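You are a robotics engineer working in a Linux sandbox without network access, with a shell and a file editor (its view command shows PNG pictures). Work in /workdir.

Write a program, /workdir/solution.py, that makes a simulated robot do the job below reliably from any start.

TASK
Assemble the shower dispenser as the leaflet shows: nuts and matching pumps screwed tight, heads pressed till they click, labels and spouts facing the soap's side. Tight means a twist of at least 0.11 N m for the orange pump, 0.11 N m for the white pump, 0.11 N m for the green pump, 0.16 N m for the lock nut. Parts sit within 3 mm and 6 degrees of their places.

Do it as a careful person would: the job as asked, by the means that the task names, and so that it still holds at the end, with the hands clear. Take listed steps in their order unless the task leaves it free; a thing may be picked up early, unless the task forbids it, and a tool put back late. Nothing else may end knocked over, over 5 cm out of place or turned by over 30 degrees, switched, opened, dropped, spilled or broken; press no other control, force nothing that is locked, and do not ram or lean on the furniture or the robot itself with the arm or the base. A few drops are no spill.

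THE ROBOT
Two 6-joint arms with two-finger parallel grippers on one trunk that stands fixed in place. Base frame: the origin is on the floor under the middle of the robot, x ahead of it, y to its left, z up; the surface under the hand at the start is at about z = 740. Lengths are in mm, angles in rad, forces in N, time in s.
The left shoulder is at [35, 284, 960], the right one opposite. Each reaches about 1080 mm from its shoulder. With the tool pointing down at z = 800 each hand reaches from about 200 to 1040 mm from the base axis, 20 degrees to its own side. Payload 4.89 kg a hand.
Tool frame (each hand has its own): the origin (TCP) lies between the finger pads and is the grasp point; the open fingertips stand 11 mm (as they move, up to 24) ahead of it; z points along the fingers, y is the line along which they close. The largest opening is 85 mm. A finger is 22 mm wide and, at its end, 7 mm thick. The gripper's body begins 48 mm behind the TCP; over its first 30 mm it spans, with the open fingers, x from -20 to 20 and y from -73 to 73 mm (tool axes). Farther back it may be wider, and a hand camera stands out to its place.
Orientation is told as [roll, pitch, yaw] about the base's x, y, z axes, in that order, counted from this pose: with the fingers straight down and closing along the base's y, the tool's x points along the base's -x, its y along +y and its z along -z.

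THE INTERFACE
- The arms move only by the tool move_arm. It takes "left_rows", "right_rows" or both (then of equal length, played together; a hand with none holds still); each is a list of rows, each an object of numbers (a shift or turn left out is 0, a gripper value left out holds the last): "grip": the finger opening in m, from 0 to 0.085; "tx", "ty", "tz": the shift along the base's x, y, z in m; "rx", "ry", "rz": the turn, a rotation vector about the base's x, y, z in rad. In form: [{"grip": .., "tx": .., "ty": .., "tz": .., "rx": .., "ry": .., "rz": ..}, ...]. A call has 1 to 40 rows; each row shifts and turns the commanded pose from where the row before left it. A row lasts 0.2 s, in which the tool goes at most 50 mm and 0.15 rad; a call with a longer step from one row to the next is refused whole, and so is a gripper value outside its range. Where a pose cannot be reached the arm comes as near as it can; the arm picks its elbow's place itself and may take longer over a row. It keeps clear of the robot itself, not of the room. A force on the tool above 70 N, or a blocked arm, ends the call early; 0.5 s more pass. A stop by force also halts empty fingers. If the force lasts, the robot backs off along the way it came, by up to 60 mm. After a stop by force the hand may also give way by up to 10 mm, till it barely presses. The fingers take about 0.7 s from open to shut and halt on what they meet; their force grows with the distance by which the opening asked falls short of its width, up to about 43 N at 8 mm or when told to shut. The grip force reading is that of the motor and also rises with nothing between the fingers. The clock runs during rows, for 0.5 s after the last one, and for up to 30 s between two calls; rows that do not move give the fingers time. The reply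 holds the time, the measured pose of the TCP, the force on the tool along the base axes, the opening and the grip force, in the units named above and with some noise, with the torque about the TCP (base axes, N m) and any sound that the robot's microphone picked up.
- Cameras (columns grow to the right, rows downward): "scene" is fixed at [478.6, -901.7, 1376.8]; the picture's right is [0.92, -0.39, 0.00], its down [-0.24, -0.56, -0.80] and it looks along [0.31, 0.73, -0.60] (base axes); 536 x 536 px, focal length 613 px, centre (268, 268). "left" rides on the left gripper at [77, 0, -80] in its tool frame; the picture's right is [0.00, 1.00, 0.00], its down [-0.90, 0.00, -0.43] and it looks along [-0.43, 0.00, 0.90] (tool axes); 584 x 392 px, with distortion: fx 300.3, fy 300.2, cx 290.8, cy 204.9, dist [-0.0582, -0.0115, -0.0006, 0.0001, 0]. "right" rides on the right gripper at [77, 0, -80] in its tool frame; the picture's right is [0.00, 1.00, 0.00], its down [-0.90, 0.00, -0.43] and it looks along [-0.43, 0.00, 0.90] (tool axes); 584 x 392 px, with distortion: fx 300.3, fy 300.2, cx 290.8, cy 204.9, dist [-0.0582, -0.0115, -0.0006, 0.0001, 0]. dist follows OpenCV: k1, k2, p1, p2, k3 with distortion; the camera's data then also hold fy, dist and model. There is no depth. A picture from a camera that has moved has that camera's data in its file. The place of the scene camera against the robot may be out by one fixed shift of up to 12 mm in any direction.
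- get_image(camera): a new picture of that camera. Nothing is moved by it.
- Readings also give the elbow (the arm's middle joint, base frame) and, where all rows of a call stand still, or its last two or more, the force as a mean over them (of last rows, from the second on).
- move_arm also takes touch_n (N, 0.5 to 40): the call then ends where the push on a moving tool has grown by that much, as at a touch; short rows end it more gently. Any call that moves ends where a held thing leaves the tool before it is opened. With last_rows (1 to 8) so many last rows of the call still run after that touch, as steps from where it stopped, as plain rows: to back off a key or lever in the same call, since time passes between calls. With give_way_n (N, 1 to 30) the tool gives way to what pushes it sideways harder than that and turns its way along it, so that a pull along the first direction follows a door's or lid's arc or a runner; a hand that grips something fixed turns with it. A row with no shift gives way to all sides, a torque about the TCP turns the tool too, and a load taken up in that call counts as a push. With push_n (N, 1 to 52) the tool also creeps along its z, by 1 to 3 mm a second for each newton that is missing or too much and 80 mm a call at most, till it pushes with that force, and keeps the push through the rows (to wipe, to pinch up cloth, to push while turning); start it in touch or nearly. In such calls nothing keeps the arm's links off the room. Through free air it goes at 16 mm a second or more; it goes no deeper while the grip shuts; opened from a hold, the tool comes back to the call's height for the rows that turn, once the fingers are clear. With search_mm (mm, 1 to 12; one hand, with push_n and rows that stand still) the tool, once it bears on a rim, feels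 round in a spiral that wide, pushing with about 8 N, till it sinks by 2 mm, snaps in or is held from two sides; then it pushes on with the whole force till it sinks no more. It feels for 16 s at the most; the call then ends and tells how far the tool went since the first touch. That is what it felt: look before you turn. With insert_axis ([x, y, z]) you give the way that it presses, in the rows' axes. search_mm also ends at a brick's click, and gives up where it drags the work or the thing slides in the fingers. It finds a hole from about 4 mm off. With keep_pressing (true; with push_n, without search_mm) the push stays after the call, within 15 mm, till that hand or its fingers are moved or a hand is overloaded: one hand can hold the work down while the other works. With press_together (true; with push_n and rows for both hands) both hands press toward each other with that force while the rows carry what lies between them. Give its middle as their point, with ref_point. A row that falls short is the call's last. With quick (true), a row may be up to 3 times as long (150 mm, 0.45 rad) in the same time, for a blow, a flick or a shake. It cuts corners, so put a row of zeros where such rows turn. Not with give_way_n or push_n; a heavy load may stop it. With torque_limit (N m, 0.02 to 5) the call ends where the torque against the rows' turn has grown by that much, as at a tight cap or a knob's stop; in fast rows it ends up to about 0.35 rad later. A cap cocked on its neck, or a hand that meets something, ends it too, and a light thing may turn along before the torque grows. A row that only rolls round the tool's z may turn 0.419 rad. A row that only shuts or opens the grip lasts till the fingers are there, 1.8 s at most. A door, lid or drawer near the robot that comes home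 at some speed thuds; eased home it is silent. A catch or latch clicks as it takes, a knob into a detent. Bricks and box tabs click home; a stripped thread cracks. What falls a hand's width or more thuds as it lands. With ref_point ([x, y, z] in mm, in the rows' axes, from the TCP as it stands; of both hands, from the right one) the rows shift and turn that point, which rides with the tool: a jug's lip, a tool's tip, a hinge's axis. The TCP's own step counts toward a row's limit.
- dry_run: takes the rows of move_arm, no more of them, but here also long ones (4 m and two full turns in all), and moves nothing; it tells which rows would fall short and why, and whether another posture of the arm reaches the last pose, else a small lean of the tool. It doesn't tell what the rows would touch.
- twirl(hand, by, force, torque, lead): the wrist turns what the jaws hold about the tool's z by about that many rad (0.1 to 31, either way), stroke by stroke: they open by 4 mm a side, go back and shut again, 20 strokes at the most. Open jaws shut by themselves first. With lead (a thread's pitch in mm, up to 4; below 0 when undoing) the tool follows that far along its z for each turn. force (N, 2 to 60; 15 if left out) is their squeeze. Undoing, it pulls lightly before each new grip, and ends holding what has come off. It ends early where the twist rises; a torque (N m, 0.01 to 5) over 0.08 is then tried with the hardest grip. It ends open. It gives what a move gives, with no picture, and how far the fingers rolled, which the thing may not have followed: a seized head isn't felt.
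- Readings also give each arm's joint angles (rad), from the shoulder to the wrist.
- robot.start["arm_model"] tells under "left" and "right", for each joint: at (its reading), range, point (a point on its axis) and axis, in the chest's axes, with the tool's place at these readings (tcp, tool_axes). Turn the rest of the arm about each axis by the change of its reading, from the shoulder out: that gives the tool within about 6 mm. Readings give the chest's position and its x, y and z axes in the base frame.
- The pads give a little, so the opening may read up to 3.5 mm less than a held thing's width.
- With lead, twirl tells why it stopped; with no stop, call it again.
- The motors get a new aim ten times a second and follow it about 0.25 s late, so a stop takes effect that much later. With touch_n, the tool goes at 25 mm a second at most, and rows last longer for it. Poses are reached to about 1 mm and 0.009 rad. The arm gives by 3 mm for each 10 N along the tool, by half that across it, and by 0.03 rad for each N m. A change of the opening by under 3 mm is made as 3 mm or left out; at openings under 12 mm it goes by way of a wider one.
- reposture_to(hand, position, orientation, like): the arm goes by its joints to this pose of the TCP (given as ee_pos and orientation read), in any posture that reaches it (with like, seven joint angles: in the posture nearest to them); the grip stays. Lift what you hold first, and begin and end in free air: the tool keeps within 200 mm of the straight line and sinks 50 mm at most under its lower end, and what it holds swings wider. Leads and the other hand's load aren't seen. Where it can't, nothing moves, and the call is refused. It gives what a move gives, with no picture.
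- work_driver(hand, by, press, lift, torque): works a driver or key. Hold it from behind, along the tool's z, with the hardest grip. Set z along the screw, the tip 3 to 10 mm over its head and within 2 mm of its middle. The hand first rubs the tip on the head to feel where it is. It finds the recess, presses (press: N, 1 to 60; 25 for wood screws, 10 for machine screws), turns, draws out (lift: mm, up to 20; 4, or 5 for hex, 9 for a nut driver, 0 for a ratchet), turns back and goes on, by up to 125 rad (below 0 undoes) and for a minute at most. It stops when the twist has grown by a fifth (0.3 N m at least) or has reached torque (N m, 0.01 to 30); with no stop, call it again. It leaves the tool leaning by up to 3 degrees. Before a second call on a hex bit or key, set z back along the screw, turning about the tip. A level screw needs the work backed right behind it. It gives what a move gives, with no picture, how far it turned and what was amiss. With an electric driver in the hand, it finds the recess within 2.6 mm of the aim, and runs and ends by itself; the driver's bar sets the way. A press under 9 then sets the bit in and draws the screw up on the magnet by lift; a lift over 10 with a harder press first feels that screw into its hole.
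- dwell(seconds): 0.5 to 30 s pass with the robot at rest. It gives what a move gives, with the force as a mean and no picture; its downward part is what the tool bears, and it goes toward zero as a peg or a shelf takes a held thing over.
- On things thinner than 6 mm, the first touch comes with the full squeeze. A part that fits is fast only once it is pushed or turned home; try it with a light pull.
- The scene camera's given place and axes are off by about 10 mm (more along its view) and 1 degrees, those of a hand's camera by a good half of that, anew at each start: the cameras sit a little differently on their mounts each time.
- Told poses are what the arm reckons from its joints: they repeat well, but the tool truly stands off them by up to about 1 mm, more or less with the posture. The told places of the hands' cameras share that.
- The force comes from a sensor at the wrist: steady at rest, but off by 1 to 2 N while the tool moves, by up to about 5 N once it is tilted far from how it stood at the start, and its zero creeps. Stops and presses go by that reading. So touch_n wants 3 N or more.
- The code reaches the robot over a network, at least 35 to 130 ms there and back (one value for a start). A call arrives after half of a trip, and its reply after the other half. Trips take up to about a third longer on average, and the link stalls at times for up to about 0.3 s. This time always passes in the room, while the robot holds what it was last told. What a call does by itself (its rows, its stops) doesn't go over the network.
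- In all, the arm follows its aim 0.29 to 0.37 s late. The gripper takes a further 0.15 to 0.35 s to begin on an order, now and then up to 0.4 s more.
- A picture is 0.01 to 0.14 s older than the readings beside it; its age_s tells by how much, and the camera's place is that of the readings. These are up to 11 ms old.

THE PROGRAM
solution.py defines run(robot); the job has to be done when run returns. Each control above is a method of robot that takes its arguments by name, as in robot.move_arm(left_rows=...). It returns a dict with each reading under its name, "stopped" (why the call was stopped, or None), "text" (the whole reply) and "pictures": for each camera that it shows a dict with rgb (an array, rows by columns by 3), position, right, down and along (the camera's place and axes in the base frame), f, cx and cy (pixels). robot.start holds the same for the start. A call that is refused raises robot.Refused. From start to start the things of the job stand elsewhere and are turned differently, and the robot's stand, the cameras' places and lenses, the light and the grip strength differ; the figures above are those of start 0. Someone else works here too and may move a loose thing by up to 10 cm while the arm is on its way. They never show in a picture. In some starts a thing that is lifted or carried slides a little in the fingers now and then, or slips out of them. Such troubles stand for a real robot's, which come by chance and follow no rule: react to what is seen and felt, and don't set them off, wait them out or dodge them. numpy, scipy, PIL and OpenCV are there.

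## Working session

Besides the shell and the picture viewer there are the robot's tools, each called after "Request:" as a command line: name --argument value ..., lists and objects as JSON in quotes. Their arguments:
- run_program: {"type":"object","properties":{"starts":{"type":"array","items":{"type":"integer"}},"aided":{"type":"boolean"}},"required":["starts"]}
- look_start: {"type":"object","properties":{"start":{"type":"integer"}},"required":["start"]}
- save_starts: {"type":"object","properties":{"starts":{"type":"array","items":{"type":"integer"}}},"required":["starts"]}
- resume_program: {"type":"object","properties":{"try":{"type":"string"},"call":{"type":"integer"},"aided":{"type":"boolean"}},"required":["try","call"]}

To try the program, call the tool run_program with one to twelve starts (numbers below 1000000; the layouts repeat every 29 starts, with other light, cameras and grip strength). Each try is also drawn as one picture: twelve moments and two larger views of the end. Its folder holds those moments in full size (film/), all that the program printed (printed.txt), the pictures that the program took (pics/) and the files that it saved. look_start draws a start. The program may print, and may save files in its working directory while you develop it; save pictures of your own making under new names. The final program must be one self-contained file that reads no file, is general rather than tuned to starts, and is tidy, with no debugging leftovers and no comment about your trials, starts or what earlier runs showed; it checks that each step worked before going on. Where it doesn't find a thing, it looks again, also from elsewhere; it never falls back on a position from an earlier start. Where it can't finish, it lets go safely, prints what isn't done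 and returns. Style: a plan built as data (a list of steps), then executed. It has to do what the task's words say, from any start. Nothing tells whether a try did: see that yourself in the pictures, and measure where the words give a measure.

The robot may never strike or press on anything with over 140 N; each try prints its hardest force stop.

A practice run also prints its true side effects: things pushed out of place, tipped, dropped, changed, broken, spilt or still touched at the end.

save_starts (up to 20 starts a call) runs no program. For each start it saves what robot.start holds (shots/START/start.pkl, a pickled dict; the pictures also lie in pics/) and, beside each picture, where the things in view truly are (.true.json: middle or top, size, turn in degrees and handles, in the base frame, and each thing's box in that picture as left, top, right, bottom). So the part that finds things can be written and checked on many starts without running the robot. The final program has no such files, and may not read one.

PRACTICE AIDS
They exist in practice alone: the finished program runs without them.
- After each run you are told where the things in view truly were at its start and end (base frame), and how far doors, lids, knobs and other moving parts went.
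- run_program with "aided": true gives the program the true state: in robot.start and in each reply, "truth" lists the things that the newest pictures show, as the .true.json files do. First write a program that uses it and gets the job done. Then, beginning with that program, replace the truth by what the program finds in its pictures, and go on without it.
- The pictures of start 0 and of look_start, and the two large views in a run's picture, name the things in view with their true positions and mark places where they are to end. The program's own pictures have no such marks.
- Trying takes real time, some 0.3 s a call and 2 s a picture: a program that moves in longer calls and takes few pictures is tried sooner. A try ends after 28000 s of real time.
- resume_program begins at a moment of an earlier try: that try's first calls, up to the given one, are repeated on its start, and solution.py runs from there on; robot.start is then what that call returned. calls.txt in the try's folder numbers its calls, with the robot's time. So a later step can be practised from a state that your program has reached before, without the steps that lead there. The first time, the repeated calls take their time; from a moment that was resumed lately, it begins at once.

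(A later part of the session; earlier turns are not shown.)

```bash
cd /workdir; cat src/g_world.py src/g_z_find.py
```

```text
# ---------------------------------------------------------------- the things of the job

@dataclass(eq=False)
class Grasp:
    pose: np.ndarray  # of the tool in the thing's frame
    width: float
    cost: float
    seats: bool  # it is firm and exact enough for seating the thing

    @property
    def wide(self):
        return min(self.width + 14, OPEN)

    @property
    def loose(self):
        return min(self.width + 8, OPEN)


def grasps(height, width, yaws, depths, tilts=range(-45, 46, 15), sides=(0,), frame=shift(), cost=0.0):
    """Ways to close on a thing at this height, the fingertips reaching past it by one of the depths.

    Those that cost 1 or more only serve to shift the thing on the table.
    """
    return [Grasp(frame @ shift(z=height) @ turn(z=np.radians(yaw)) @ shift(x=side) @ turn(y=np.radians(tilt)) @ DOWN
                  @ shift(z=depth - fingertip(width)), width, cost + 0.05 * rank + 0.01 * abs(side), cost < 1)
            for yaw in yaws for tilt in tilts for side in sides for rank, depth in enumerate(depths)]


def low_grasps(low, width, yaws, depth, tilts, **more):
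    """Grasps in which the fingertips' lowest corners stand at this height, whatever the tilt."""
    return [grasp for tilt, angle in zip(tilts, np.radians(tilts))
            for grasp in grasps(low + 11 * abs(np.sin(angle)) + depth * np.cos(angle), width, yaws, (depth,), (tilt,), **more)]


def overturned(shape):
    """The pose in which the shape lies on its top."""
    return shift(z=shape.high[2]) @ turn(y=np.pi)


@dataclass(eq=False)
class Kind:
    name: str
    shape: Shape
    grasps: list = ()
    rests: tuple = (shift(),)  # how it lies on the table, and how else after a fall
    turns: int = 1  # how many turns about z leave it alike
    labelled: bool = False  # only a label tells its four sides apart
    clear: float = 0.7  # the share of its edges that shows in most light
    swivel: float = 0.005  # how far it may turn about the tool's axis between the fingers
    shimmer: float = 1.0  # how far its edges may seem to move while it is held fast
    entry: float = 0.0  # from how far above its seat it is lowered
    drop: float = 0.0  # how far above its seat it may be let go
    lean: float = 1.4  # how far the tool may lean when it sets it there
    perch: float = 0.0  # how far above its seat it stands till it is screwed or pressed home
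    rock: float = 0.01  # how far it may tip on its seat
    mate: Shape = None  # what it goes onto, in the seat's frame

    def fit(self, pose, views, reach, others):
        """The pose up to about `reach` from this one that fits the views best, and how well. What stands, stays level."""
        shape = self.shape
        if any(abs(pose[2] - (shift(z=TABLE) @ rest)[2]).max() < 1e-4 and rest[2, 2] == 1 for rest in self.rests):
            return fit_edges(shape, pose, views, (reach, reach, 0, 0, 0, reach / shape.radii[2]), others)
        turns = reach / shape.radii * (1, 1, self.turns < 6)
        return fit_edges(shape, pose, views, (*[0.9 * reach] * 3, *turns), others, pose @ shift(*shape.middle))

    def righted(self, pose):
        """A like pose that suits the grasps: top up unless the thing can lie on its top, and a round thing not rolled."""
        if pose[2, 2] < -0.5 < self.rests[-1][2, 2]:
            pose = pose @ self.shape.flip
        if self.turns < 6:
            return pose
        x, y, z = pose[:3, 2]
        return shift(*pose[:3, 3]) @ turn(z=np.arctan2(y, x)) @ turn(y=np.arctan2(np.hypot(x, y), z))


COLOURS = ("orange", "white", "green")
LYING = turn(y=np.pi / 2)
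QUARTERS, AROUND = range(0, 360, 90), range(0, 360, 30)
FINE_TILTS, STEEP_TILTS = range(-40, 41, 8), range(-60, 61, 15)
ACROSS = [side * tilt for tilt in range(45, 136, 15) for side in (1, -1)]
PUMP_GRASPS = (grasps(0, 2 * COLLAR, (0, 180), (10, 7), range(-150, 151, 15))
               + grasps(0, 2 * COLLAR, (-15, 15, 165, 195), (6,), ACROSS, cost=1)
               + grasps(11, 17.8, (90, 270), (3,), range(-16, 17, 8), frame=inverse(LYING), cost=3)
               + grasps(-23, 10, (0, 180), (7,), ACROSS, cost=1.5))
BOTTLE_GRASPS = (grasps(90, 47.4, QUARTERS, (14, 9))
                 + [grasp for height in (25, 50, 75) for grasp in grasps(height, 47.4, QUARTERS, (5, -12), ACROSS, cost=1)]
                 + [grasp for height in (25, 50, 75)
                    for grasp in grasps(height, 51, [q + side for q in QUARTERS for side in (25, -25)], (-5,), ACROSS, cost=4)]
                 + grasps(113, 22, range(0, 360, 45), (7,), range(-120, 121, 15), cost=3))
BAR_GRASPS = (grasps(2.5, 39.6, (0, 180), (4, 1), range(-30, 31, 10))
              + grasps(2.5, 39.6, (0, 180), (4, 1), (-10, 0, 10), (-125, -100, -70, -35, 35, 70, 100, 125), cost=1))
NUT_GRASPS = (grasps(7, 23.5, range(0, 360, 20), (4.5, 3, 1.5), range(-30, 31, 15))
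              + grasps(10, 23.5, (0, 180), (0,), (-45, 45), cost=1) + grasps(7, 23.5, (0, 180), (5,), ACROSS, cost=2)
              + low_grasps(2.5, 23.5, AROUND, 7, (-45, 45), cost=1)
              + low_grasps(2.5, 23.5, AROUND, 7, STEEP_TILTS, frame=overturned(NUT), cost=1))
HEAD_GRASPS = (grasps(15, 23.8, [side * yaw for yaw in range(62, 119, 14) for side in (1, -1)], (8,))
               + low_grasps(12.5, 23.8, (90, 270), 4, (-30, 0, 30), cost=1)
               + low_grasps(11.8, 16.5, AROUND, 7, STEEP_TILTS, frame=overturned(HEAD), cost=1)
               + grasps(-2, 16.5, range(0, 360, 15), (5,), (-90, 90), cost=1))
SOAP_GRASPS = (low_grasps(7.5, 60.8, (90, 270), 0, FINE_TILTS, sides=(0, -6, 6))
               + low_grasps(12.3, 60.8, (90, 270), 0, FINE_TILTS, sides=(0, -6, 6), cost=0.9)  # above the dish's rim
               + grasps(15, 39.2, (0, 180), (7,), (-15, 0, 15), cost=0.2) + grasps(15, 39.2, (0, 180), (2,), cost=0.95)
               + grasps(15, 60.8, (90, 270), (4,), cost=1) + grasps(15, 39.2, (0, 180), (4,), cost=1))
KINDS = {kind.name: kind for kind in (
    Kind("rack", RACK),
    Kind("holder", HOLDER, turns=2, clear=0.58),
    Kind("bar rest", BAR_REST, turns=2),
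    *(Kind(colour + " bottle", bottle_shape(colour), BOTTLE_GRASPS, (shift(), shift(z=23.6) @ LYING),
           labelled=True, entry=75) for colour in COLOURS),
    Kind("bar", BAR, BAR_GRASPS, (shift(z=11.5), shift()), turns=2, entry=42, drop=2.5),
    Kind("nut", NUT, NUT_GRASPS, (shift(), shift(z=11.7) @ LYING, overturned(NUT)),
         turns=6, clear=0.8, entry=25, lean=0.02, perch=6, mate=STUD),
    *(Kind(colour + " pump", pump_shape(colour), PUMP_GRASPS, (shift(z=COLLAR) @ LYING,),
           turns=24, entry=72, perch=15.5, mate=NECK) for colour in COLOURS),
    Kind("head", HEAD, HEAD_GRASPS, (shift(), overturned(HEAD)),
         swivel=0.08, entry=20, lean=0.02, perch=5.9, rock=0.06, mate=STEM),
    Kind("dish", DISH, grasps(13, 74.2, (90, 270), (4.5, 3), FINE_TILTS, (0, -8, 8)) + grasps(11, 53.6, (0, 180), (5,)),
         turns=2, clear=0.62, shimmer=3.0, entry=25, drop=1.5),
    Kind("soap", SOAP, SOAP_GRASPS, turns=2, entry=24, drop=6))}
INVENTORY = ("rack", "bar", "orange bottle", "green bottle", "white bottle", "dish", "soap", "holder",
             "head", "head", "head", "orange pump", "green pump", "nut", "nut", "white pump")
TALLEST, STANDS = 190.0, 275.0  # the heights of the finished dispenser and of the stands behind it
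COUNTER = np.array([-390.0, -60.0, 205.0])  # the corner of a counter, from the stands, the side table and the table top


@dataclass(eq=False)
class Thing:
    kind: Kind
    pose: np.ndarray = None  # None while it is in a hand or lost
    seat: np.ndarray = None  # its pose in the rack's frame, once it is mounted
    last: np.ndarray = None  # its pose when it was lost

    @property
    def middle(self):
        return carry(self.pose, self.kind.shape.middle)

    @property
    def top(self):
        return np.r_[self.middle[:2], carry(self.pose, self.kind.shape.points)[:, 2].max()]


@dataclass(eq=False)
class World:
    """What is known to lie on the table."""
    things: list
    table: list = ()  # points (x, y) that are known to be on the table
    wall: tuple = ((0.0,), (2000.0,))  # for some y, the x at which the stands at the back begin
    side: float = -np.inf  # the y at which the side table begins

    @property
    def rack(self):
        return self.named("rack")[0]

    def wall_at(self, y):
        return np.interp(y, *self.wall)

    def named(self, name):
        return [thing for thing in self.things if thing.kind.name == name]

    def placed(self, *skip):
        return [thing for thing in self.things if thing.pose is not None and thing not in skip]

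    def loose(self):
        """The parts that lie on the table."""
        return [thing for thing in self.placed() if thing.kind.grasps and thing.seat is None]

    def bodies(self, *skip):
        return [(thing.kind.shape, thing.pose) for thing in self.placed(*skip)]

    def changed(self, without=(), more=()):
        """A world like this one in which to try something out."""
        return replace(self, things=[thing for thing in self.things if thing not in without] + list(more))

    def place(self, thing, pose):
        """Notes where the thing is. What is mounted goes with the rack."""
        thing.pose = pose
        for part in self.things if thing is self.rack else ():
            if part.seat is not None:
                part.pose = None if pose is None else pose @ part.seat

    def lose(self, thing):
        thing.last, thing.seat = thing.pose, None
        self.place(thing, None)

    def mount(self, thing, seat):
        thing.pose, thing.seat = self.rack.pose @ seat, seat

    def at(self, name, seat):
        """The thing of this name that is mounted at this seat or stands over it, or None."""
        return next((thing for thing in self.named(name)
                     if thing.seat is not None and abs(thing.seat - seat)[:2, 3].max() < 10), None)

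    def gaps(self, spheres, *skip):
        """For each set of spheres, the least distance from the things, the stands and the counter."""
        height = spheres[..., 2] - spheres[..., 3] - TABLE
        recess = np.clip(0.15 * (spheres[..., 2] - TABLE), 0, 35)
        gaps = np.maximum(self.wall_at(spheres[..., 1]) + recess - spheres[..., 0] - spheres[..., 3], height - STANDS + 18)
        corner = COUNTER + (min(self.wall[1]), self.side, TABLE)
        gaps = np.minimum(gaps, (spheres[..., :3] - corner).max(-1) - spheres[..., 3])
        low = height < TALLEST + FAR
        near = spheres[low]
        gaps[low] = np.min([gaps[low]] + [shape.gaps(pose, near) for shape, pose in self.bodies(*skip)], 0)
        return gaps.min(-1).clip(max=FAR)


def heights(spheres):
    """For each set of spheres, the least distance from the table."""
    return (spheres[..., 2] - spheres[..., 3]).min(-1) - TABLE


# ---------------------------------------------------------------- finding things

CELL = 2.5
WORK_AREA = ((540, 1220), (-800, 560))
HUES = {"orange", "green", "pink", "teal"}  # colours that nothing in the background has
FALL = 220.0  # how far to the side a falling thing gets


def ramp(values, low, high):
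    return np.clip((values - low) / (high - low), 0, 1)


def plane(area, height=0.0, cell=CELL):
    x, y = np.meshgrid(*(np.arange(low, high + cell / 2, cell) for low, high in area), indexing="ij")
    return np.stack([x, y, np.full_like(x, TABLE + height)], -1)


def table_colour(views):
    """The table's colour as it would show if no channel were overexposed."""
    points = plane(((700, 950), (-500, 300)), cell=5)
    pixels = 1 + np.vstack([view.smooth[at][view.free[at]] for view in views for at in [view.index(view.project(points))]])
    wooden = pixels[pixels[:, 0] > 1.25 * pixels[:, 2]]
    sound = wooden[wooden[:, 0] <= max(250, np.percentile(wooden[:, 0], 10))]
    return np.median(sound / sound[:, 1:2], 0) * np.median(wooden[:, 1])


def tints(pixels, wood):
    """How well these pixels match each named colour, judged against the colour of the table."""
    light = np.log((pixels + 8) / (wood + 8))
    red, blue = light[..., 0] - light[..., 1] + 0.19, light[..., 2] - light[..., 1] - 0.27
    level, pale = light.mean(-1), ramp(blue, -0.19, -0.1)
    tinted = pale * ramp(-pixels.min(-1), -245, -232)
    pink, teal = tinted * ramp(red + 0.7 * blue, 0.04, 0.1), tinted * ramp(-red, 0.05, 0.13)
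    grey = pale * (1 - pink) * (1 - teal)
    return {"orange": ramp(red, 0.29, 0.41), "green": (1 - pale) * ramp(-red, 0.05, 0.17), "pink": pink, "teal": teal,
            "steel": grey, "white": grey * ramp(level, -0.5, -0.15), "black": pale * ramp(-level, 0.2, 0.55)}


def creases(view):
    """Where the brightness changes sharply."""
    light = np.log(view.smooth.mean(2) + 20)
    return ramp(np.hypot(*np.gradient(light)), 0.01, 0.06)


def nearest(views, shape, pose, bodies):
    """The few views that show a thing at this pose largest."""
    middle, points = carry(pose, shape.middle), carry(pose, shape.points[::len(shape.points) // 23 + 1])
    views = [view for view in views if in_sight(view, points, bodies).mean() > 0.45]
    return sorted(views, key=lambda view: np.linalg.norm(view.eye - middle))[:4]


class Finder:
    """Finds things on the table in a set of views. What is known already is masked out."""

    def __init__(self, views, world):
        self.views, self.world = views, world
        self.seats = []  # the name and pose of each part that is still to be seated
        self.maps = [{name: (255 * values).astype(np.uint8)
                      for name, values in {**tints(view.smooth, view.wood), "creased": creases(view)}.items()}
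                     for view in views]
        self.unexplained = [view.free.copy() for view in views]
        for thing in world.placed():
            self.mask(thing)

    def mask(self, thing):
        for view, unexplained in zip(self.views, self.unexplained):
            unexplained &= ~view.cover([solid for solid in thing.kind.shape.solids if not solid.blends], thing.pose)

    def votes(self, height, colours):
        """For each cell of a level plane, the share of the views in which it has each of these colours."""
        points = plane(WORK_AREA, height).astype(np.float32)
        total, count = np.zeros((len(colours), *points.shape[:2]), np.float32), 0.02
        for view, maps, unexplained in zip(self.views, self.maps, self.unexplained):
            at = view.index(view.project(points, view.pose.astype(np.float32)))
            weight = unexplained[at] * (300 / np.linalg.norm(points - view.eye, axis=-1)) ** 3
            total += [weight * np.max([maps[name][at] for name in colour.split()], 0) / 255 for colour in colours]
            count = count + weight
        return dict(zip(colours, (total / count).astype(np.float32)))

    def guesses(self, kind, rest, number):
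        """The poses at which the colours best match a thing that lies so, and how well."""
        solids = [solid for solid in kind.shape.solids if solid.colour]
        parts = set()
        for solid in solids:
            heights = carry(rest, solid.points)[:, 2]
            levels = (heights.min() + 5, heights.max() - 4) if np.ptp(heights) > 40 else (heights.mean(),)
            parts |= {(3 * round(level / 3), solid.colour) for level in levels}
        votes = {height: self.votes(height, [c for h, c in parts if h == height]) for height in dict(parts)}
        radius = CELL * (np.linalg.norm(carry(rest, kind.shape.points)[:, :2], axis=1).max() // CELL + 5)
        span = 2 * np.pi / (1 if abs(rest[2, 2]) < 0.9 else 4 if kind.labelled else kind.turns)
        yaws = np.linspace(0, span, int(span * radius / 8) + 1, endpoint=False)
        scores = 1
        for height, colour in parts:
            layers = []
            for yaw in yaws:
                local = carry(inverse(shift(z=TABLE) @ turn(z=yaw) @ rest), plane([(-radius, radius)] * 2, height))
                gaps = np.array([solid.gap(local) for solid in solids])
                gap = gaps[[solid.colour == colour for solid in solids]].min(0)
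                inside, around = gap < 1, (gaps.min(0) > 3) & (gap < 11)
                kernel = inside / max(inside.sum(), 1) - around / max(around.sum(), 1)
                layers.append(cv2.filter2D(votes[height][colour], -1, kernel.astype(np.float32)))
            scores = scores * (np.array(layers).clip(0) + 0.01) ** (1 / len(parts))
        points = plane(WORK_AREA)
        scores *= (points[..., 0] < self.world.wall_at(points[..., 1]) - 18) & (points[..., 1] > self.world.side)
        found = []
        for _ in range(number):
            turned, *cell = np.unravel_index(scores.argmax(), scores.shape)
            place = points[tuple(cell)]
            found.append((scores.max(), shift(*place) @ turn(z=yaws[turned]) @ rest))
            alike = abs((yaws - yaws[turned] + span / 2) % span - span / 2) < 0.4 + 4 / radius
            scores[alike[:, None, None] & (np.linalg.norm(points - place, axis=-1) < 15)] = 0
        return found

    def evidence(self, colours, points):
        """For each point and view, from -100 to 100: how much the pixel there speaks for a thing of these colours."""
        top = plane(WORK_AREA, cell=4)
        top = top[(top[..., 0] < self.world.wall_at(top[..., 1]) - 10) & (top[..., 1] > self.world.side)]
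        layers = []
        for view, maps, unexplained in zip(self.views, self.maps, self.unexplained):
            bare = np.zeros(view.free.shape, np.uint8)
            bare[view.index(view.project(top))] = 1
            bare = unexplained & (cv2.morphologyEx(bare, cv2.MORPH_CLOSE, np.ones((9, 9), np.uint8)) > 0)
            alike, telling = (np.max([maps[colour] for colour in some], 0) / 255 for some in (colours, colours & HUES or colours))
            worth = np.where(bare, 2 * alike - 1, view.free * (telling - 0.3) * (1 if colours & HUES else 0.1))
            worth = (100 * cv2.GaussianBlur(worth, (0, 0), 1.5)).astype(np.int8)
            layers.append(worth[view.index(view.project(points, view.pose.astype(np.float32)))])
        return np.stack(layers, -1)

    def tumbles(self, shape, near):
        """Poses of any kind round this point in which a thing best covers the pixels of its colours."""
        random, cell = np.random.default_rng(0), 3.0
        area = [(middle - FALL, middle + FALL) for middle in near[:2]]
        points = np.stack([plane(area, height, cell) for height in np.arange(-3, 160, cell)], 2).astype(np.float32)
        evidence = self.evidence(shape.colours, points)
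        behind = points[..., 0] > self.world.wall_at(points[..., 1]) - 10  # the stands are pale, and not solid
        evidence[behind] -= 15
        evidence[self.world.gaps(np.pad(points[..., None, :], [(0, 0)] * 4 + [(0, 1)])) < np.where(behind, -50, -3)] = -100
        evidence[:, :, 0] = -100
        skin, normals = shape.skin(200, random)
        eyes = np.array([view.eye for view in self.views])

        def cover(places, turns):
            turns = turns.transpose(0, 2, 1)
            cells = ((skin @ turns + places[:, None] - points[0, 0, 0]) / cell).round().astype(int)
            facing = abs(normals @ turns @ unit(eyes - places[:, None]).transpose(0, 2, 1))
            return (evidence[tuple(cells.clip(0, np.array(behind.shape) - 1).T)].swapaxes(0, 1) * facing).mean((1, 2)) / 50

        odds = evidence.mean(-1).clip(0.01).ravel() ** 3
        places = points.reshape(-1, 3)[random.choice(len(odds), 2000, p=odds / odds.sum())]
        turns = Rotation.random(len(places), random).as_matrix()
        scores = cover(places, turns)
        places, turns, scores = (values[np.argsort(-scores)[:200]] for values in (places, turns, scores))
        for size in np.geomspace(30, 1, 250):
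            steps = size * random.normal(size=(len(places), 6)) * (random.random((len(places), 6)) < 0.4)
            tried = (places + np.einsum("nij,nj->ni", turns, steps[:, :3]),
                     turns @ Rotation.from_rotvec(steps[:, 3:] / shape.radii).as_matrix())
            new = cover(*tried)
            better = new > scores
            places[better], turns[better], scores[better] = tried[0][better], tried[1][better], new[better]
        found = []
        for number in np.argsort(-scores):
            pose = shift(*places[number]) @ turn(*Rotation.from_matrix(turns[number]).as_rotvec()) @ shift(*-shape.middle)
            if all(shape.gaps(other, carry_spheres(pose, shape.spheres)[0]).max() > 8 for other in found):
                found.append(pose)
        return found[:14]

    def fit(self, kind, pose, reach):
        """The best pose near this one, and the share of edges that were found: none if it lies in something else."""
        bodies = self.world.bodies()
        pose, share = kind.fit(pose, nearest(self.views, kind.shape, pose, bodies), reach, bodies)
        points = carry_spheres(pose, kind.shape.spheres)[0]
        buried = sum(shape.gaps(other, points) < -1 for shape, other in bodies) > 0
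        seated = any(name == kind.name and distance(pose, seat) < 20 for name, seat in self.seats)
        return pose, share * (seated or np.mean(buried) < 0.15 and heights(points) > -3.5)

    def match(self, kind, rests):
        """The best pose for a thing of this kind that rests on the table, and the share of its edges that were found."""
        guesses = sorted((guess for rest in rests for guess in self.guesses(kind, rest, 6)), key=lambda g: -g[0])
        best, result = 0.0, (None, 0.0)
        for score, pose in guesses:
            if score > max(0.1, 0.6 * guesses[0][0]) and result[1] < 0.88:
                pose, share = self.fit(kind, pose, 5.0)
                note("  guess", kind.name, pose[:3, 3].round(), round(score, 2), round(share, 2))
                if share + score / 2 > best:
                    best, result = share + score / 2, (pose, share)
        return result

    def rematch(self, thing):
        """The same for a thing that was lost: it may be where it was, in a seat, or have fallen any way."""
        kind = thing.kind
        fits = [self.match(kind, kind.rests), self.fit(kind, thing.last, 2.0)]
        if kind.grasps and max(share for _, share in fits) < 0.88:
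            def refined(guess):
                return self.fit(kind, self.fit(kind, kind.righted(guess), 5.0)[0], 2.0)

            tumbles = self.tumbles(kind.shape, thing.last[:3, 3])
            guesses = [*(seat for name, seat in self.seats if name == kind.name), *tumbles,
                       *(levelled(pose, kind.shape.middle) for pose in tumbles)]
            best = sorted(map(refined, guesses), key=lambda fit: -fit[1])[:3]
            pose, share = max(best + [refined(pose @ kind.shape.flip) for pose, _ in best], key=lambda fit: fit[1])
            note("  tumble", kind.name, pose[:3, 3].round(), pose[:3, 2].round(2), round(share, 2), [round(s, 2) for _, s in fits])
            if share > kind.clear:
                fits.append((kind.righted(pose), share - 0.05))
        return max(fits, key=lambda fit: fit[1])

    def find(self, things):
        """Gives these things the poses at which they show, the clearest first."""
        for doubt in (0.0, 0.15):
            for thing in [thing for thing in things if thing.pose is None]:
                kind = thing.kind
                if thing.last is None:
                    pose, share = self.match(kind, kind.rests if doubt else kind.rests[:1])
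                else:
                    pose, share = self.rematch(thing)
                if share > kind.clear or share > kind.clear - doubt and (thing.last is None or distance(pose, thing.last) < FALL):
                    for other in things if share > kind.clear else ():  # a part of this thing was taken for another
                        if other.pose is not None and kind.shape.gaps(pose, np.r_[other.middle, 0][None]) < -2:
                            other.pose = None
                    self.world.place(thing, pose)
                    self.mask(thing)

    def bounds(self):
        """Where the pale stands at the back begin, for each y, and where the pale side table begins."""
        grey = (self.votes(0, ["steel"])["steel"] > 0.4).astype(np.uint8)
        grey = cv2.morphologyEx(grey, cv2.MORPH_CLOSE, np.ones((3, 3), np.uint8))
        wide, deep = (cv2.morphologyEx(grey, cv2.MORPH_OPEN, np.ones(size, np.uint8)) > 0 for size in ((9, 61), (91, 9)))
        x, y, _ = np.moveaxis(plane(WORK_AREA), -1, 0)
        rack = self.world.rack.pose[:3, 3]
        side = y[deep & (x < rack[0]) & (y < rack[1] - 200)].max(initial=-np.inf)
        front = np.where(wide & (x > rack[0] + 90) & (y > side + 20), x, np.inf).min(0)
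        stands = np.isfinite(front)
        front = np.interp(y[0], y[0, stands], front[stands]) if stands.any() else x[-1]
        return (y[0], ndimage.minimum_filter1d(front, 33)), side


def label_evidence(thing, views, bodies):
    """For each side of a bottle, how much darker its middle is than its upper rim; nan where no view shows it."""
    spots = np.array([(x, -24.3, z) for z in (92, 70, 60, 50, 40, 30) for x in (-13, -10, 10, 13)])
    evidence = np.full(4, np.nan)
    for side in range(4):
        pose = thing.pose @ turn(z=side * np.pi / 2)
        points, differences = carry(pose, spots), []
        for view in views:
            seen = in_sight(view, points, bodies)
            if unit(view.eye - points[0]) @ -pose[:3, 1] > 0.25 and seen[:4].sum() > 1 and seen[4:].sum() > 7:
                light = np.log(view.smooth[view.index(view.project(points))].max(1) + 15)
                differences.append(np.median(light[:4][seen[:4]]) - np.median(light[4:][seen[4:]]))
        if differences:
            evidence[side] = np.median(differences)
    return evidence
```

```bash
cd /workdir; cat src/h_hand.py src/i_plan.py
```

```text
# ---------------------------------------------------------------- the hands

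CAMERA = np.array([77.0, 0.0, -80.0])  # in the tool frame


def gripper_spheres(opening):
    """Spheres (x, y, z, radius) in the tool frame that cover fingers, knuckles, body and camera."""
    inner, tip = opening / 2, fingertip(opening)
    half = [(x * (0.85 if z < 5 else 1), inner + 3.5, tip - z, 3.6)
            for x in (-7.5, -2.5, 2.5, 7.5) for z in (3.6, 8.5, 15, 22, 29, 36)]
    half += [(0, inner + 7, tip - 14, 7), (0, inner + 8, tip - 24, 8), (0, inner + 10, tip - 34, 10),
             (0, inner + 14, tip - 46, 17), (0, 45 + inner / 4, -64, 23), (0, 26, -68, 23), (0, 44, -90, 25)]
    middle = [(0, 0, -69, 22), (0, 0, -105, 44), (0, 0, -135, 44), (-42, 0, -104, 27), (-42, 0, -128, 27),
              (85, 0, -92, 30), (58, 0, -112, 20)]
    return np.array(half + [(x, -y, z, r) for x, y, z, r in half] + middle)


class Link:
    """The robot, with the newest value of each of its readings."""

    def __init__(self, robot):
        self.robot, self.readings = robot, dict(robot.start)

    def call(self, control, **arguments):
        try:
            reply = getattr(self.robot, control)(**arguments)
        except self.robot.Refused as refusal:
            raise Failed(f"{control} was refused: {refusal}") from refusal
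        self.readings.update(reply)
        return reply


class Load:
    """A thing in the fingers."""

    def __init__(self, thing, grasp, hold, view):
        self.thing, self.grasp = thing, grasp
        self.origin = thing.pose if thing.seat is None else None  # where it lay on the table
        self.hold = self.first_hold = hold  # its pose in the tool frame
        self.first_seen = self.seen(view, hold)[0]
        self.slid = False

    def seen(self, view, guess):
        """The pose in the tool frame at which the thing shows, and how well."""
        kind, frame = self.thing.kind, view.tool @ shift(z=fingertip(view.opening) - 6)
        pose, share = fit_edges(kind.shape, view.tool @ guess, [view], (2, 0.3, 2, 0.005, 0.05, kind.swivel), (), frame)
        return inverse(view.tool) @ pose, share

    def follow(self, view):
        """Notes a slide in the fingers, by comparing the thing with how it showed at first."""
        guess = view.tool @ self.hold @ inverse(self.first_hold) @ self.first_seen
        fits = {sag: self.seen(view, inverse(view.tool) @ shift(z=-sag) @ guess) for sag in range(0, 25, 6)}
        seen, share = fits[max(fits, key=lambda sag: fits[sag][1] - 0.15 * bool(sag))]
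        apart = edges_apart(view, self.thing.kind.shape, view.tool @ self.first_seen, view.tool @ seen)
        self.slid = apart > self.thing.kind.shimmer or share < 0.45
        note("  seen", self.thing.kind.name, (seen - self.first_seen)[:3, 3].round(2), rotation_between(self.first_seen, seen).round(3), round(share, 2), "apart", round(apart, 2), "SLID" * bool(self.slid))
        self.hold = seen @ inverse(self.first_seen) @ self.first_hold if self.slid else self.first_hold


class Hand:
    def __init__(self, link, name):
        self.link, self.name = link, name
        self.side = 1 if name == "left" else -1
        self.arm = Kinematics(link.readings["arm_model"][name], np.array(link.readings["chest position"]))
        self.mount = np.eye(4)  # the error of the camera's told place on the hand
        self.aim = self.pose  # the commanded pose, from which rows count
        self.load = None
        self.snags = []  # poses at which the arm met something

    @property
    def pose(self):
        pose = shift(*self.link.readings[self.name + "_ee_pos"])
        angles = self.link.readings[self.name + "_orientation"]
        pose[:3, :3] = Rotation.from_euler("xyz", angles).as_matrix() @ DOWN[:3, :3]
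        return pose

    @property
    def opening(self):
        return float(np.clip(self.link.readings[self.name + "_gripper_width"], 0, 86))

    @property
    def force(self):
        return np.array(self.link.readings[self.name + "_wrist_force"])

    def spheres(self, poses, opening):
        """Spheres that cover hand and arm at each of these poses, and which poses are within reach."""
        poses = np.asarray(poses).reshape(-1, 4, 4)
        joints, fine = self.arm.joints(poses)
        centres, radii = self.arm.bulk(joints)
        arm = np.concatenate([centres, np.broadcast_to(radii[:, None] + 8, (*centres.shape[:2], 1))], 2)
        return np.concatenate([carry_spheres(poses, gripper_spheres(opening)), arm], 1), fine

    def rows(self, rows, **options):
        """Plays these rows and returns the last reply, which tells if they were stopped."""
        for first in range(0, len(rows), 40):
            reply = self.link.call("move_arm", **{self.name + "_rows": rows[first:first + 40]}, **options)
            if reply["stopped"]:
                break
        astray = distance(self.aim, self.pose) > 3 or np.linalg.norm(rotation_between(self.aim, self.pose)) > 0.03
        if reply["stopped"] or astray:
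            self.aim = self.pose
        load = self.load
        if load and ("left the tool" in str(reply["stopped"]) or self.opening < load.grasp.width - 7):
            load.thing.last, self.load = self.pose @ load.hold, None
            raise Failed(f"the {load.thing.kind.name} slipped out of the fingers")
        return reply

    def follow(self, poses, grip=None, rest=2, **options):
        """Goes through these poses, a row each, and stays for `rest` rows."""
        rows = []
        for pose in poses:
            step = np.r_[(pose - self.aim)[:3, 3] / 1000, rotation_between(self.aim, pose)]
            rows.append(dict(zip(("tx", "ty", "tz", "rx", "ry", "rz"), step.tolist())))
            self.aim = pose
        rows += [{"tz": 0.0}] * rest
        if grip is not None:
            rows[0] = {**rows[0], "grip": grip / 1000}
        return self.rows(rows, **options)

    def move(self, poses, grip=None, rest=2):
        """Goes through these poses in free air."""
        reply = self.follow(poses, grip, rest)
        if reply["stopped"]:
            self.snags.append(self.pose)
            raise Failed(reply["stopped"])
        self.aim = between(self.aim, self.pose, 0.3)

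    def feel(self, goal, force, step=5.0):
        """Goes straight toward the goal till something pushes back with that force. Tells if something did."""
        start = self.aim
        reply = self.follow(line(start, goal, step), rest=0, touch_n=force)
        if reply["stopped"] and "row's line" in reply["stopped"]:
            way = (goal - start)[:3, 3]
            self.aim = between(start, goal, (self.pose - start)[:3, 3] @ way / (way @ way))
        note("feel", reply["stopped"] and reply["stopped"][:60], (self.pose - goal)[:3, 3].round(2), self.force)
        return bool(reply["stopped"])

    def search(self, force, width):
        """Feels round for an opening below the held thing and presses it in."""
        reply = self.rows([{"tz": 0.0}] * 3, push_n=force, search_mm=width, insert_axis=[0, 0, -1])
        note("search", [v for k, v in reply.items() if "first touch" in k], (reply["stopped"] or "")[30:70], self.force)
        self.aim = self.pose

    def twirl(self, by, torque, lead):
        """Screws what is between the fingers down. Returns why that stopped early, or None."""
        reply = self.link.call("twirl", hand=self.name, by=by, force=15, torque=torque, lead=lead)
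        self.aim = self.pose
        return reply["stopped"]

    def roll(self, angle, torque):
        """Rolls the tool till it meets this torque."""
        self.follow(line(self.aim, self.aim @ turn(z=angle), angle=0.02), torque_limit=torque)

    def grip(self, opening):
        return self.rows([{"grip": min(opening, OPEN) / 1000}])

    def click(self, forces):
        """Pushes harder and harder, unless the fingers slide. Tells if something snapped in."""
        start = self.pose
        for force in forces:
            heard = str(self.rows([{"tz": 0.0}] * 4, push_n=force).get("heard"))
            note("push", force, self.pose[:3, 3], round(distance(start, self.pose), 1), self.force, heard)
            self.aim = self.pose
            if "snap" in heard or distance(start, self.pose) > 7:
                break
        return "snap" in heard

    def look(self):
        """A new view. A thing in the fingers is measured in it and then masked out."""
        picture = self.link.call("get_image", camera=self.name)["pictures"][self.name]
        view = View(picture, self.pose, self.opening, self.mount)
        if self.load:
            self.load.follow(view)
            view.free &= ~view.cover(self.load.thing.kind.shape.solids, view.tool @ self.load.hold)
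        return view


# ---------------------------------------------------------------- choosing paths and grasps

STANDOFF = 65.0  # from how far the fingers go straight at a thing
RISE = 25.0  # how far a thing is lifted straight up
SNAG = 20.0  # the added cost of a grasp like one with which the hand has met something


def route(world, hand, goal, opening=0.0, room=-1.0):
    """The lowest clear path to the goal: out, up, across and down. None if there is none, or too little room there."""
    start, arm, load = hand.aim, hand.arm, hand.load

    def carried(poses):
        return carry_spheres(np.array(poses) @ load.hold, load.thing.kind.shape.spheres)

    def gaps(poses):
        spheres, fine = hand.spheres(poses, max(opening, hand.opening))
        if load:
            spheres = np.concatenate([spheres, carried(poses)], 1)
        return np.where(fine, np.minimum(world.gaps(spheres), heights(spheres)), -np.inf)

    def hooks(poses):
        """Whether a point of the load would pass through a thin wall."""
        close = [start] + [step for pair in zip([start] + poses, poses) for step in line(*pair, 2.5)]
        each = world.gaps(carried(close)[..., None, :])
        return (each < each[0].clip(max=0) - 1).any()

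    def climb(pose, level):
        return [arm.within_reach(step) for step in line(pose, shift(z=max(level - pose[2, 3], 0)) @ pose, 15)]

    ends = gaps([arm.within_reach(start), goal])
    if ends[1] < room:
        return None
    if len(line(start, goal, 10)) == 1:
        return [goal]
    least_up, least_down = np.minimum(ends - 1, 3)
    sideways = [turn(z=angle)[:3, 0] * far for far in (50, 25, 75) for angle in np.radians(range(0, 360, 30))]
    for aside in [np.zeros(3), -50 * start[:3, 2], *sideways]:
        out = line(start, shift(*aside) @ start, 10) if aside.any() else [arm.within_reach(start)]
        for rise in (0, 30, 60, 90, 120, 160, 200, 260):
            level = min(start[2, 3], goal[2, 3]) + rise
            up, down = out + climb(out[-1], level), [goal] + climb(goal, level)
            if gaps(up).min() <= least_up or load and hooks(up):
                break
            across = arm.sweep(up[-1], down[-1])
            if gaps(up[-1:] + across).min() > 18 and gaps(down).min() > least_down:
                return up + up[-1:] + across + down[::-1]
    return None


def tool_pose(x, y, z, yaw=0.0, pitch=0.0):
    return shift(x, y, z) @ turn(z=yaw) @ turn(y=pitch) @ DOWN


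def vantages(world, point, outward):
    """Poses of the tool from which its camera sees the point on a face that looks this way, the best first."""
    found = []
    for away, yaw, pitch in itertools.product((210, 290), np.radians(range(0, 360, 30)), (-0.3, 0, 0.3, 0.6)):
        camera = tool_pose(*point, yaw, pitch) @ shift(*-away * unit([-0.35, 0, 0.94]))
        facing = unit(camera[:3, 3] - point) @ outward
        if facing > 0.3 and unhidden(camera[:3, 3], np.array([point]), world.bodies())[0]:
            found.append((away / 500 + abs(facing - 0.65), camera @ shift(*-CAMERA)))
    return [pose for _, pose in sorted(found, key=lambda pair: pair[0])]


@dataclass(eq=False)
class Way:
    """Which hand takes a thing how, and to which pose."""
    hand: Hand
    grasp: Grasp
    goal: np.ndarray


def possible(costs):
    return bool(np.isfinite(costs).any())


def cheapest(hands, thing, costs, poses):
    """The way that costs least, or None."""
    pose, hand, grasp = np.unravel_index(costs.argmin(), costs.shape)
    return Way(hands[hand], thing.kind.grasps[grasp], poses[pose]) if possible(costs) else None


def tilts_of(poses):
    return np.arccos(np.clip(-poses[..., 2, 2], -1, 1))


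def alike(kind, pose):
    return np.array([pose @ turn(z=2 * np.pi * step / kind.turns) for step in range(kind.turns)])


def grasp_costs(world, hands, thing, poses, rise, least_room, most_tilt, wanted=True):
    """What it costs to hold the thing, by pose, hand and grasp; infinite where it can't be done.

    The hand needs room to come straight at the thing, to close or open, and to rise with it.
    """
    grasps = thing.kind.grasps
    tools = np.array(poses)[:, None] @ np.array([grasp.pose for grasp in grasps])
    widths = np.array([grasp.width for grasp in grasps])
    costs = np.full((len(poses), len(hands), len(grasps)), np.inf)
    wanted = np.broadcast_to(wanted, costs.shape)
    for (number, hand), sample in itertools.product(enumerate(hands), {g.width: g for g in grasps}.values()):
        chosen = wanted[:, number] & (widths == sample.width) & (tilts_of(tools) < most_tilt)
        chosen &= abs(tools[..., 2, 1]) < 0.6
        room = np.full(chosen.shape, np.inf)
        stations = [(shift(z=up) @ tools, sample.width) for up in (0, rise, rise / 2)]
        stations += [(tools @ shift(z=-back), sample.wide) for back in np.linspace(0, STANDOFF, 4)]
        for station, opening in stations:
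            if chosen.any():
                spheres, fine = hand.spheres(station[chosen], opening)
                fine &= heights(spheres) > 1.2
                gaps = np.full(len(fine), -1.0)
                gaps[fine] = world.gaps(spheres[fine], thing)
                room[chosen] = np.minimum(room[chosen], gaps)
                chosen &= room > least_room
        roll = hand.arm.joints(tools[chosen])[0][:, 5]
        costs[:, number][chosen] = tilts_of(tools[chosen]) ** 2 + 0.01 * roll ** 2 + 2 / (0.5 + room[chosen])
    for number, hand in enumerate(hands):
        for snag in hand.snags:
            apart = np.linalg.norm((tools - snag)[..., :3, 2:], axis=-2)
            costs[:, number] += SNAG * (apart < (0.15, 150)).all(-1)
    return costs + [grasp.cost for grasp in grasps]


def taking_costs(world, hands, thing):
    """The costs of taking the thing from where it lies. Nothing may lie over it."""
    lifted = np.array([shift(z=up) @ thing.pose for up in np.linspace(0, RISE, 6)])
    gaps = world.gaps(carry_spheres(lifted, thing.kind.shape.spheres), thing)
    free = thing.seat is not None or gaps.min() > min(gaps[0] - 2.5, 3)
    return grasp_costs(world, hands, thing, [thing.pose], RISE, 0.3, 1.1, free)


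def seating_costs(world, hands, thing, seat):
    """The costs of setting the thing on each of the poses that are as good as this seat."""
    kind = thing.kind
    poses = shift(z=kind.perch + kind.drop) @ alike(kind, seat)
    return grasp_costs(world, hands, thing, poses, kind.entry, 0.3, kind.lean, [grasp.seats for grasp in kind.grasps])


def upright_way(world, hands, thing):
    """The best way to hold a mounted thing along its axis."""
    poses = alike(thing.kind, thing.pose)
    return cheapest(hands, thing, grasp_costs(world, hands, thing, poses, 0, 0.3, 0.02), poses)


def free_spots(world, hands, thing):
    """Places on the table with room round them, those first that both hands reach with ease."""
    hull = ConvexHull(world.table)
    axes = [np.arange(low, high, 20) for low, high in zip(hull.min_bound, hull.max_bound)]
    spots = np.stack(np.meshgrid(*axes), -1).reshape(-1, 2)
    spots = spots[(spots @ hull.equations[:, :2].T + hull.equations[:, 2]).max(1) < -25]
    radius = thing.kind.shape.high[1] + 20
    room = world.gaps(np.array([[(x, y, TABLE + z, radius) for z in (10, 60)] for x, y in spots]), thing)
    reach = np.max([np.linalg.norm(spots - hand.arm.base[:2], axis=1) for hand in hands], 0)
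    chosen = []
    for spot in spots[room > 0][np.argsort((reach - 4 * room)[room > 0])]:
        if all(np.linalg.norm(spot - other) > 35 for other in chosen):
            chosen.append(spot)
    return chosen[:30]


def resting_poses(world, hands, thing, rest):
    """For each free place, the poses in which the thing can lie so there. The bar's first rest is on its stand."""
    kind, stands = thing.kind, world.named("bar rest")
    if kind.name == "bar" and rest is kind.rests[0]:
        places = [alike(kind, stand.pose @ rest) for stand in stands
                  if thing.pose is None or distance(thing.pose, stand.pose @ rest) > 10]
    else:
        turned = np.array([turn(z=np.radians(yaw)) @ rest @ turn(z=np.radians(roll))
                           for yaw in range(0, 360, 30) for roll in (QUARTERS if kind.labelled and rest[2, 3] else (0,))])
        places, stands = [shift(*spot, TABLE) @ turned for spot in free_spots(world, hands, thing)], []
    places = (poses[world.gaps(carry_spheres(poses, kind.shape.spheres), thing, *stands) > (4 if stands else 15)]
              for poses in places)
    return (poses for poses in places if len(poses))


def stopover(world, hands, thing, taking, onward=None):
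    """A way to a free place from which the thing can be taken on.

    `taking` and `onward` are the costs of each hand and grasp before and after the stopover.
    What can't be stood up at once is laid down so that it can be stood up from there.
    """
    onward = np.zeros(taking.shape) if onward is None else onward
    for rest in thing.kind.rests if possible(taking) else ():
        for poses in resting_poses(world, hands, thing, rest):
            halting = grasp_costs(world, hands, thing, poses, RISE, 4, 1.1, np.isfinite(taking) | np.isfinite(onward))
            way = cheapest(hands, thing, taking + halting + (halting + onward).min((1, 2), keepdims=True), poses)
            if way:
                return way
        onward = np.array([0 if tilts_of(grasp.pose) < 0.8 else np.inf for grasp in thing.kind.grasps])
    return None


def room_between(first, second):
    """How far two grippers keep from each other while one takes over what the other holds."""
    def swept(grasp, opening):
        backs = [grasp.pose @ shift(z=-back) for back in (0, 12, 30)]
        return np.vstack([*carry_spheres(grasp.pose, gripper_spheres(grasp.width)), *carry_spheres(backs, gripper_spheres(opening))])

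    one, other = swept(first, first.loose), swept(second, second.wide)
    return (cdist(one[:, :3], other[:, :3]) - one[:, 3:] - other[:, 3]).min()


def handover(world, hands, thing, taking):
    """A way to take the thing to a place in the air, and one for the other hand to take it there by its top; or None."""
    grasps = thing.kind.grasps
    places = np.array([shift(*spot, TABLE + up) @ turn(y=-pitch) for up in (180, 260, 340)
                       for spot in free_spots(world, hands, thing)[:4] for pitch in (0.3, 0.7, 1.1)]).reshape(-1, 4, 4)

    def roomy(hand, grasp, poses):
        tools = (poses @ grasp.pose)[:, None] @ [shift(z=-back * STANDOFF) for back in range(3)]
        spheres, fine = hand.spheres(tools, grasp.wide)
        return (fine & (np.minimum(world.gaps(spheres), heights(spheres)) > 20)).reshape(-1, 3).all(1)

    for index in np.argsort(taking, None)[:np.isfinite(taking).sum()]:
        giver, taker = hands[::-1] if index // len(grasps) else hands
        first = grasps[index % len(grasps)]
        tops = [grasp for grasp in grasps if tilts_of(grasp.pose) < 0.8 and first.pose[:3, 2] @ grasp.pose[:3, 2] > -0.75]
        tops.sort(key=lambda grasp: -first.pose[:3, 2] @ grasp.pose[:3, 2])
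        for second in itertools.islice((grasp for grasp in tops if room_between(first, grasp) > 4), 4):
            across, up = unit(giver.side * (second.pose - first.pose)[:3, 2]), -unit((first.pose + second.pose)[:3, 2])
            poses = places @ turn(*Rotation.from_matrix([np.cross(across, up), across, up]).as_rotvec())
            for pose in poses[roomy(giver, first, poses) & roomy(taker, second, poses)]:
                return Way(giver, first, pose), Way(taker, second, pose)
    return None


def fewest(things, enough):
    """The first smallest set of up to two of these things that is enough, or None."""
    sets = (group for size in range(3) for group in itertools.combinations(things, size))
    return next((list(group) for group in sets if enough(group)), None)


def hinderers(world, thing, point, costs):
    """The loose things round the point that have to go for the costs to be finite; None if that won't help."""
    near = sorted((other for other in world.loose() if other is not thing and np.linalg.norm(other.middle - point) < 200),
                  key=lambda other: np.linalg.norm(other.middle - point))
    if not possible(costs(world.changed(without=near))):
        return None
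    return fewest(near, lambda group: possible(costs(world.changed(without=group))))
```

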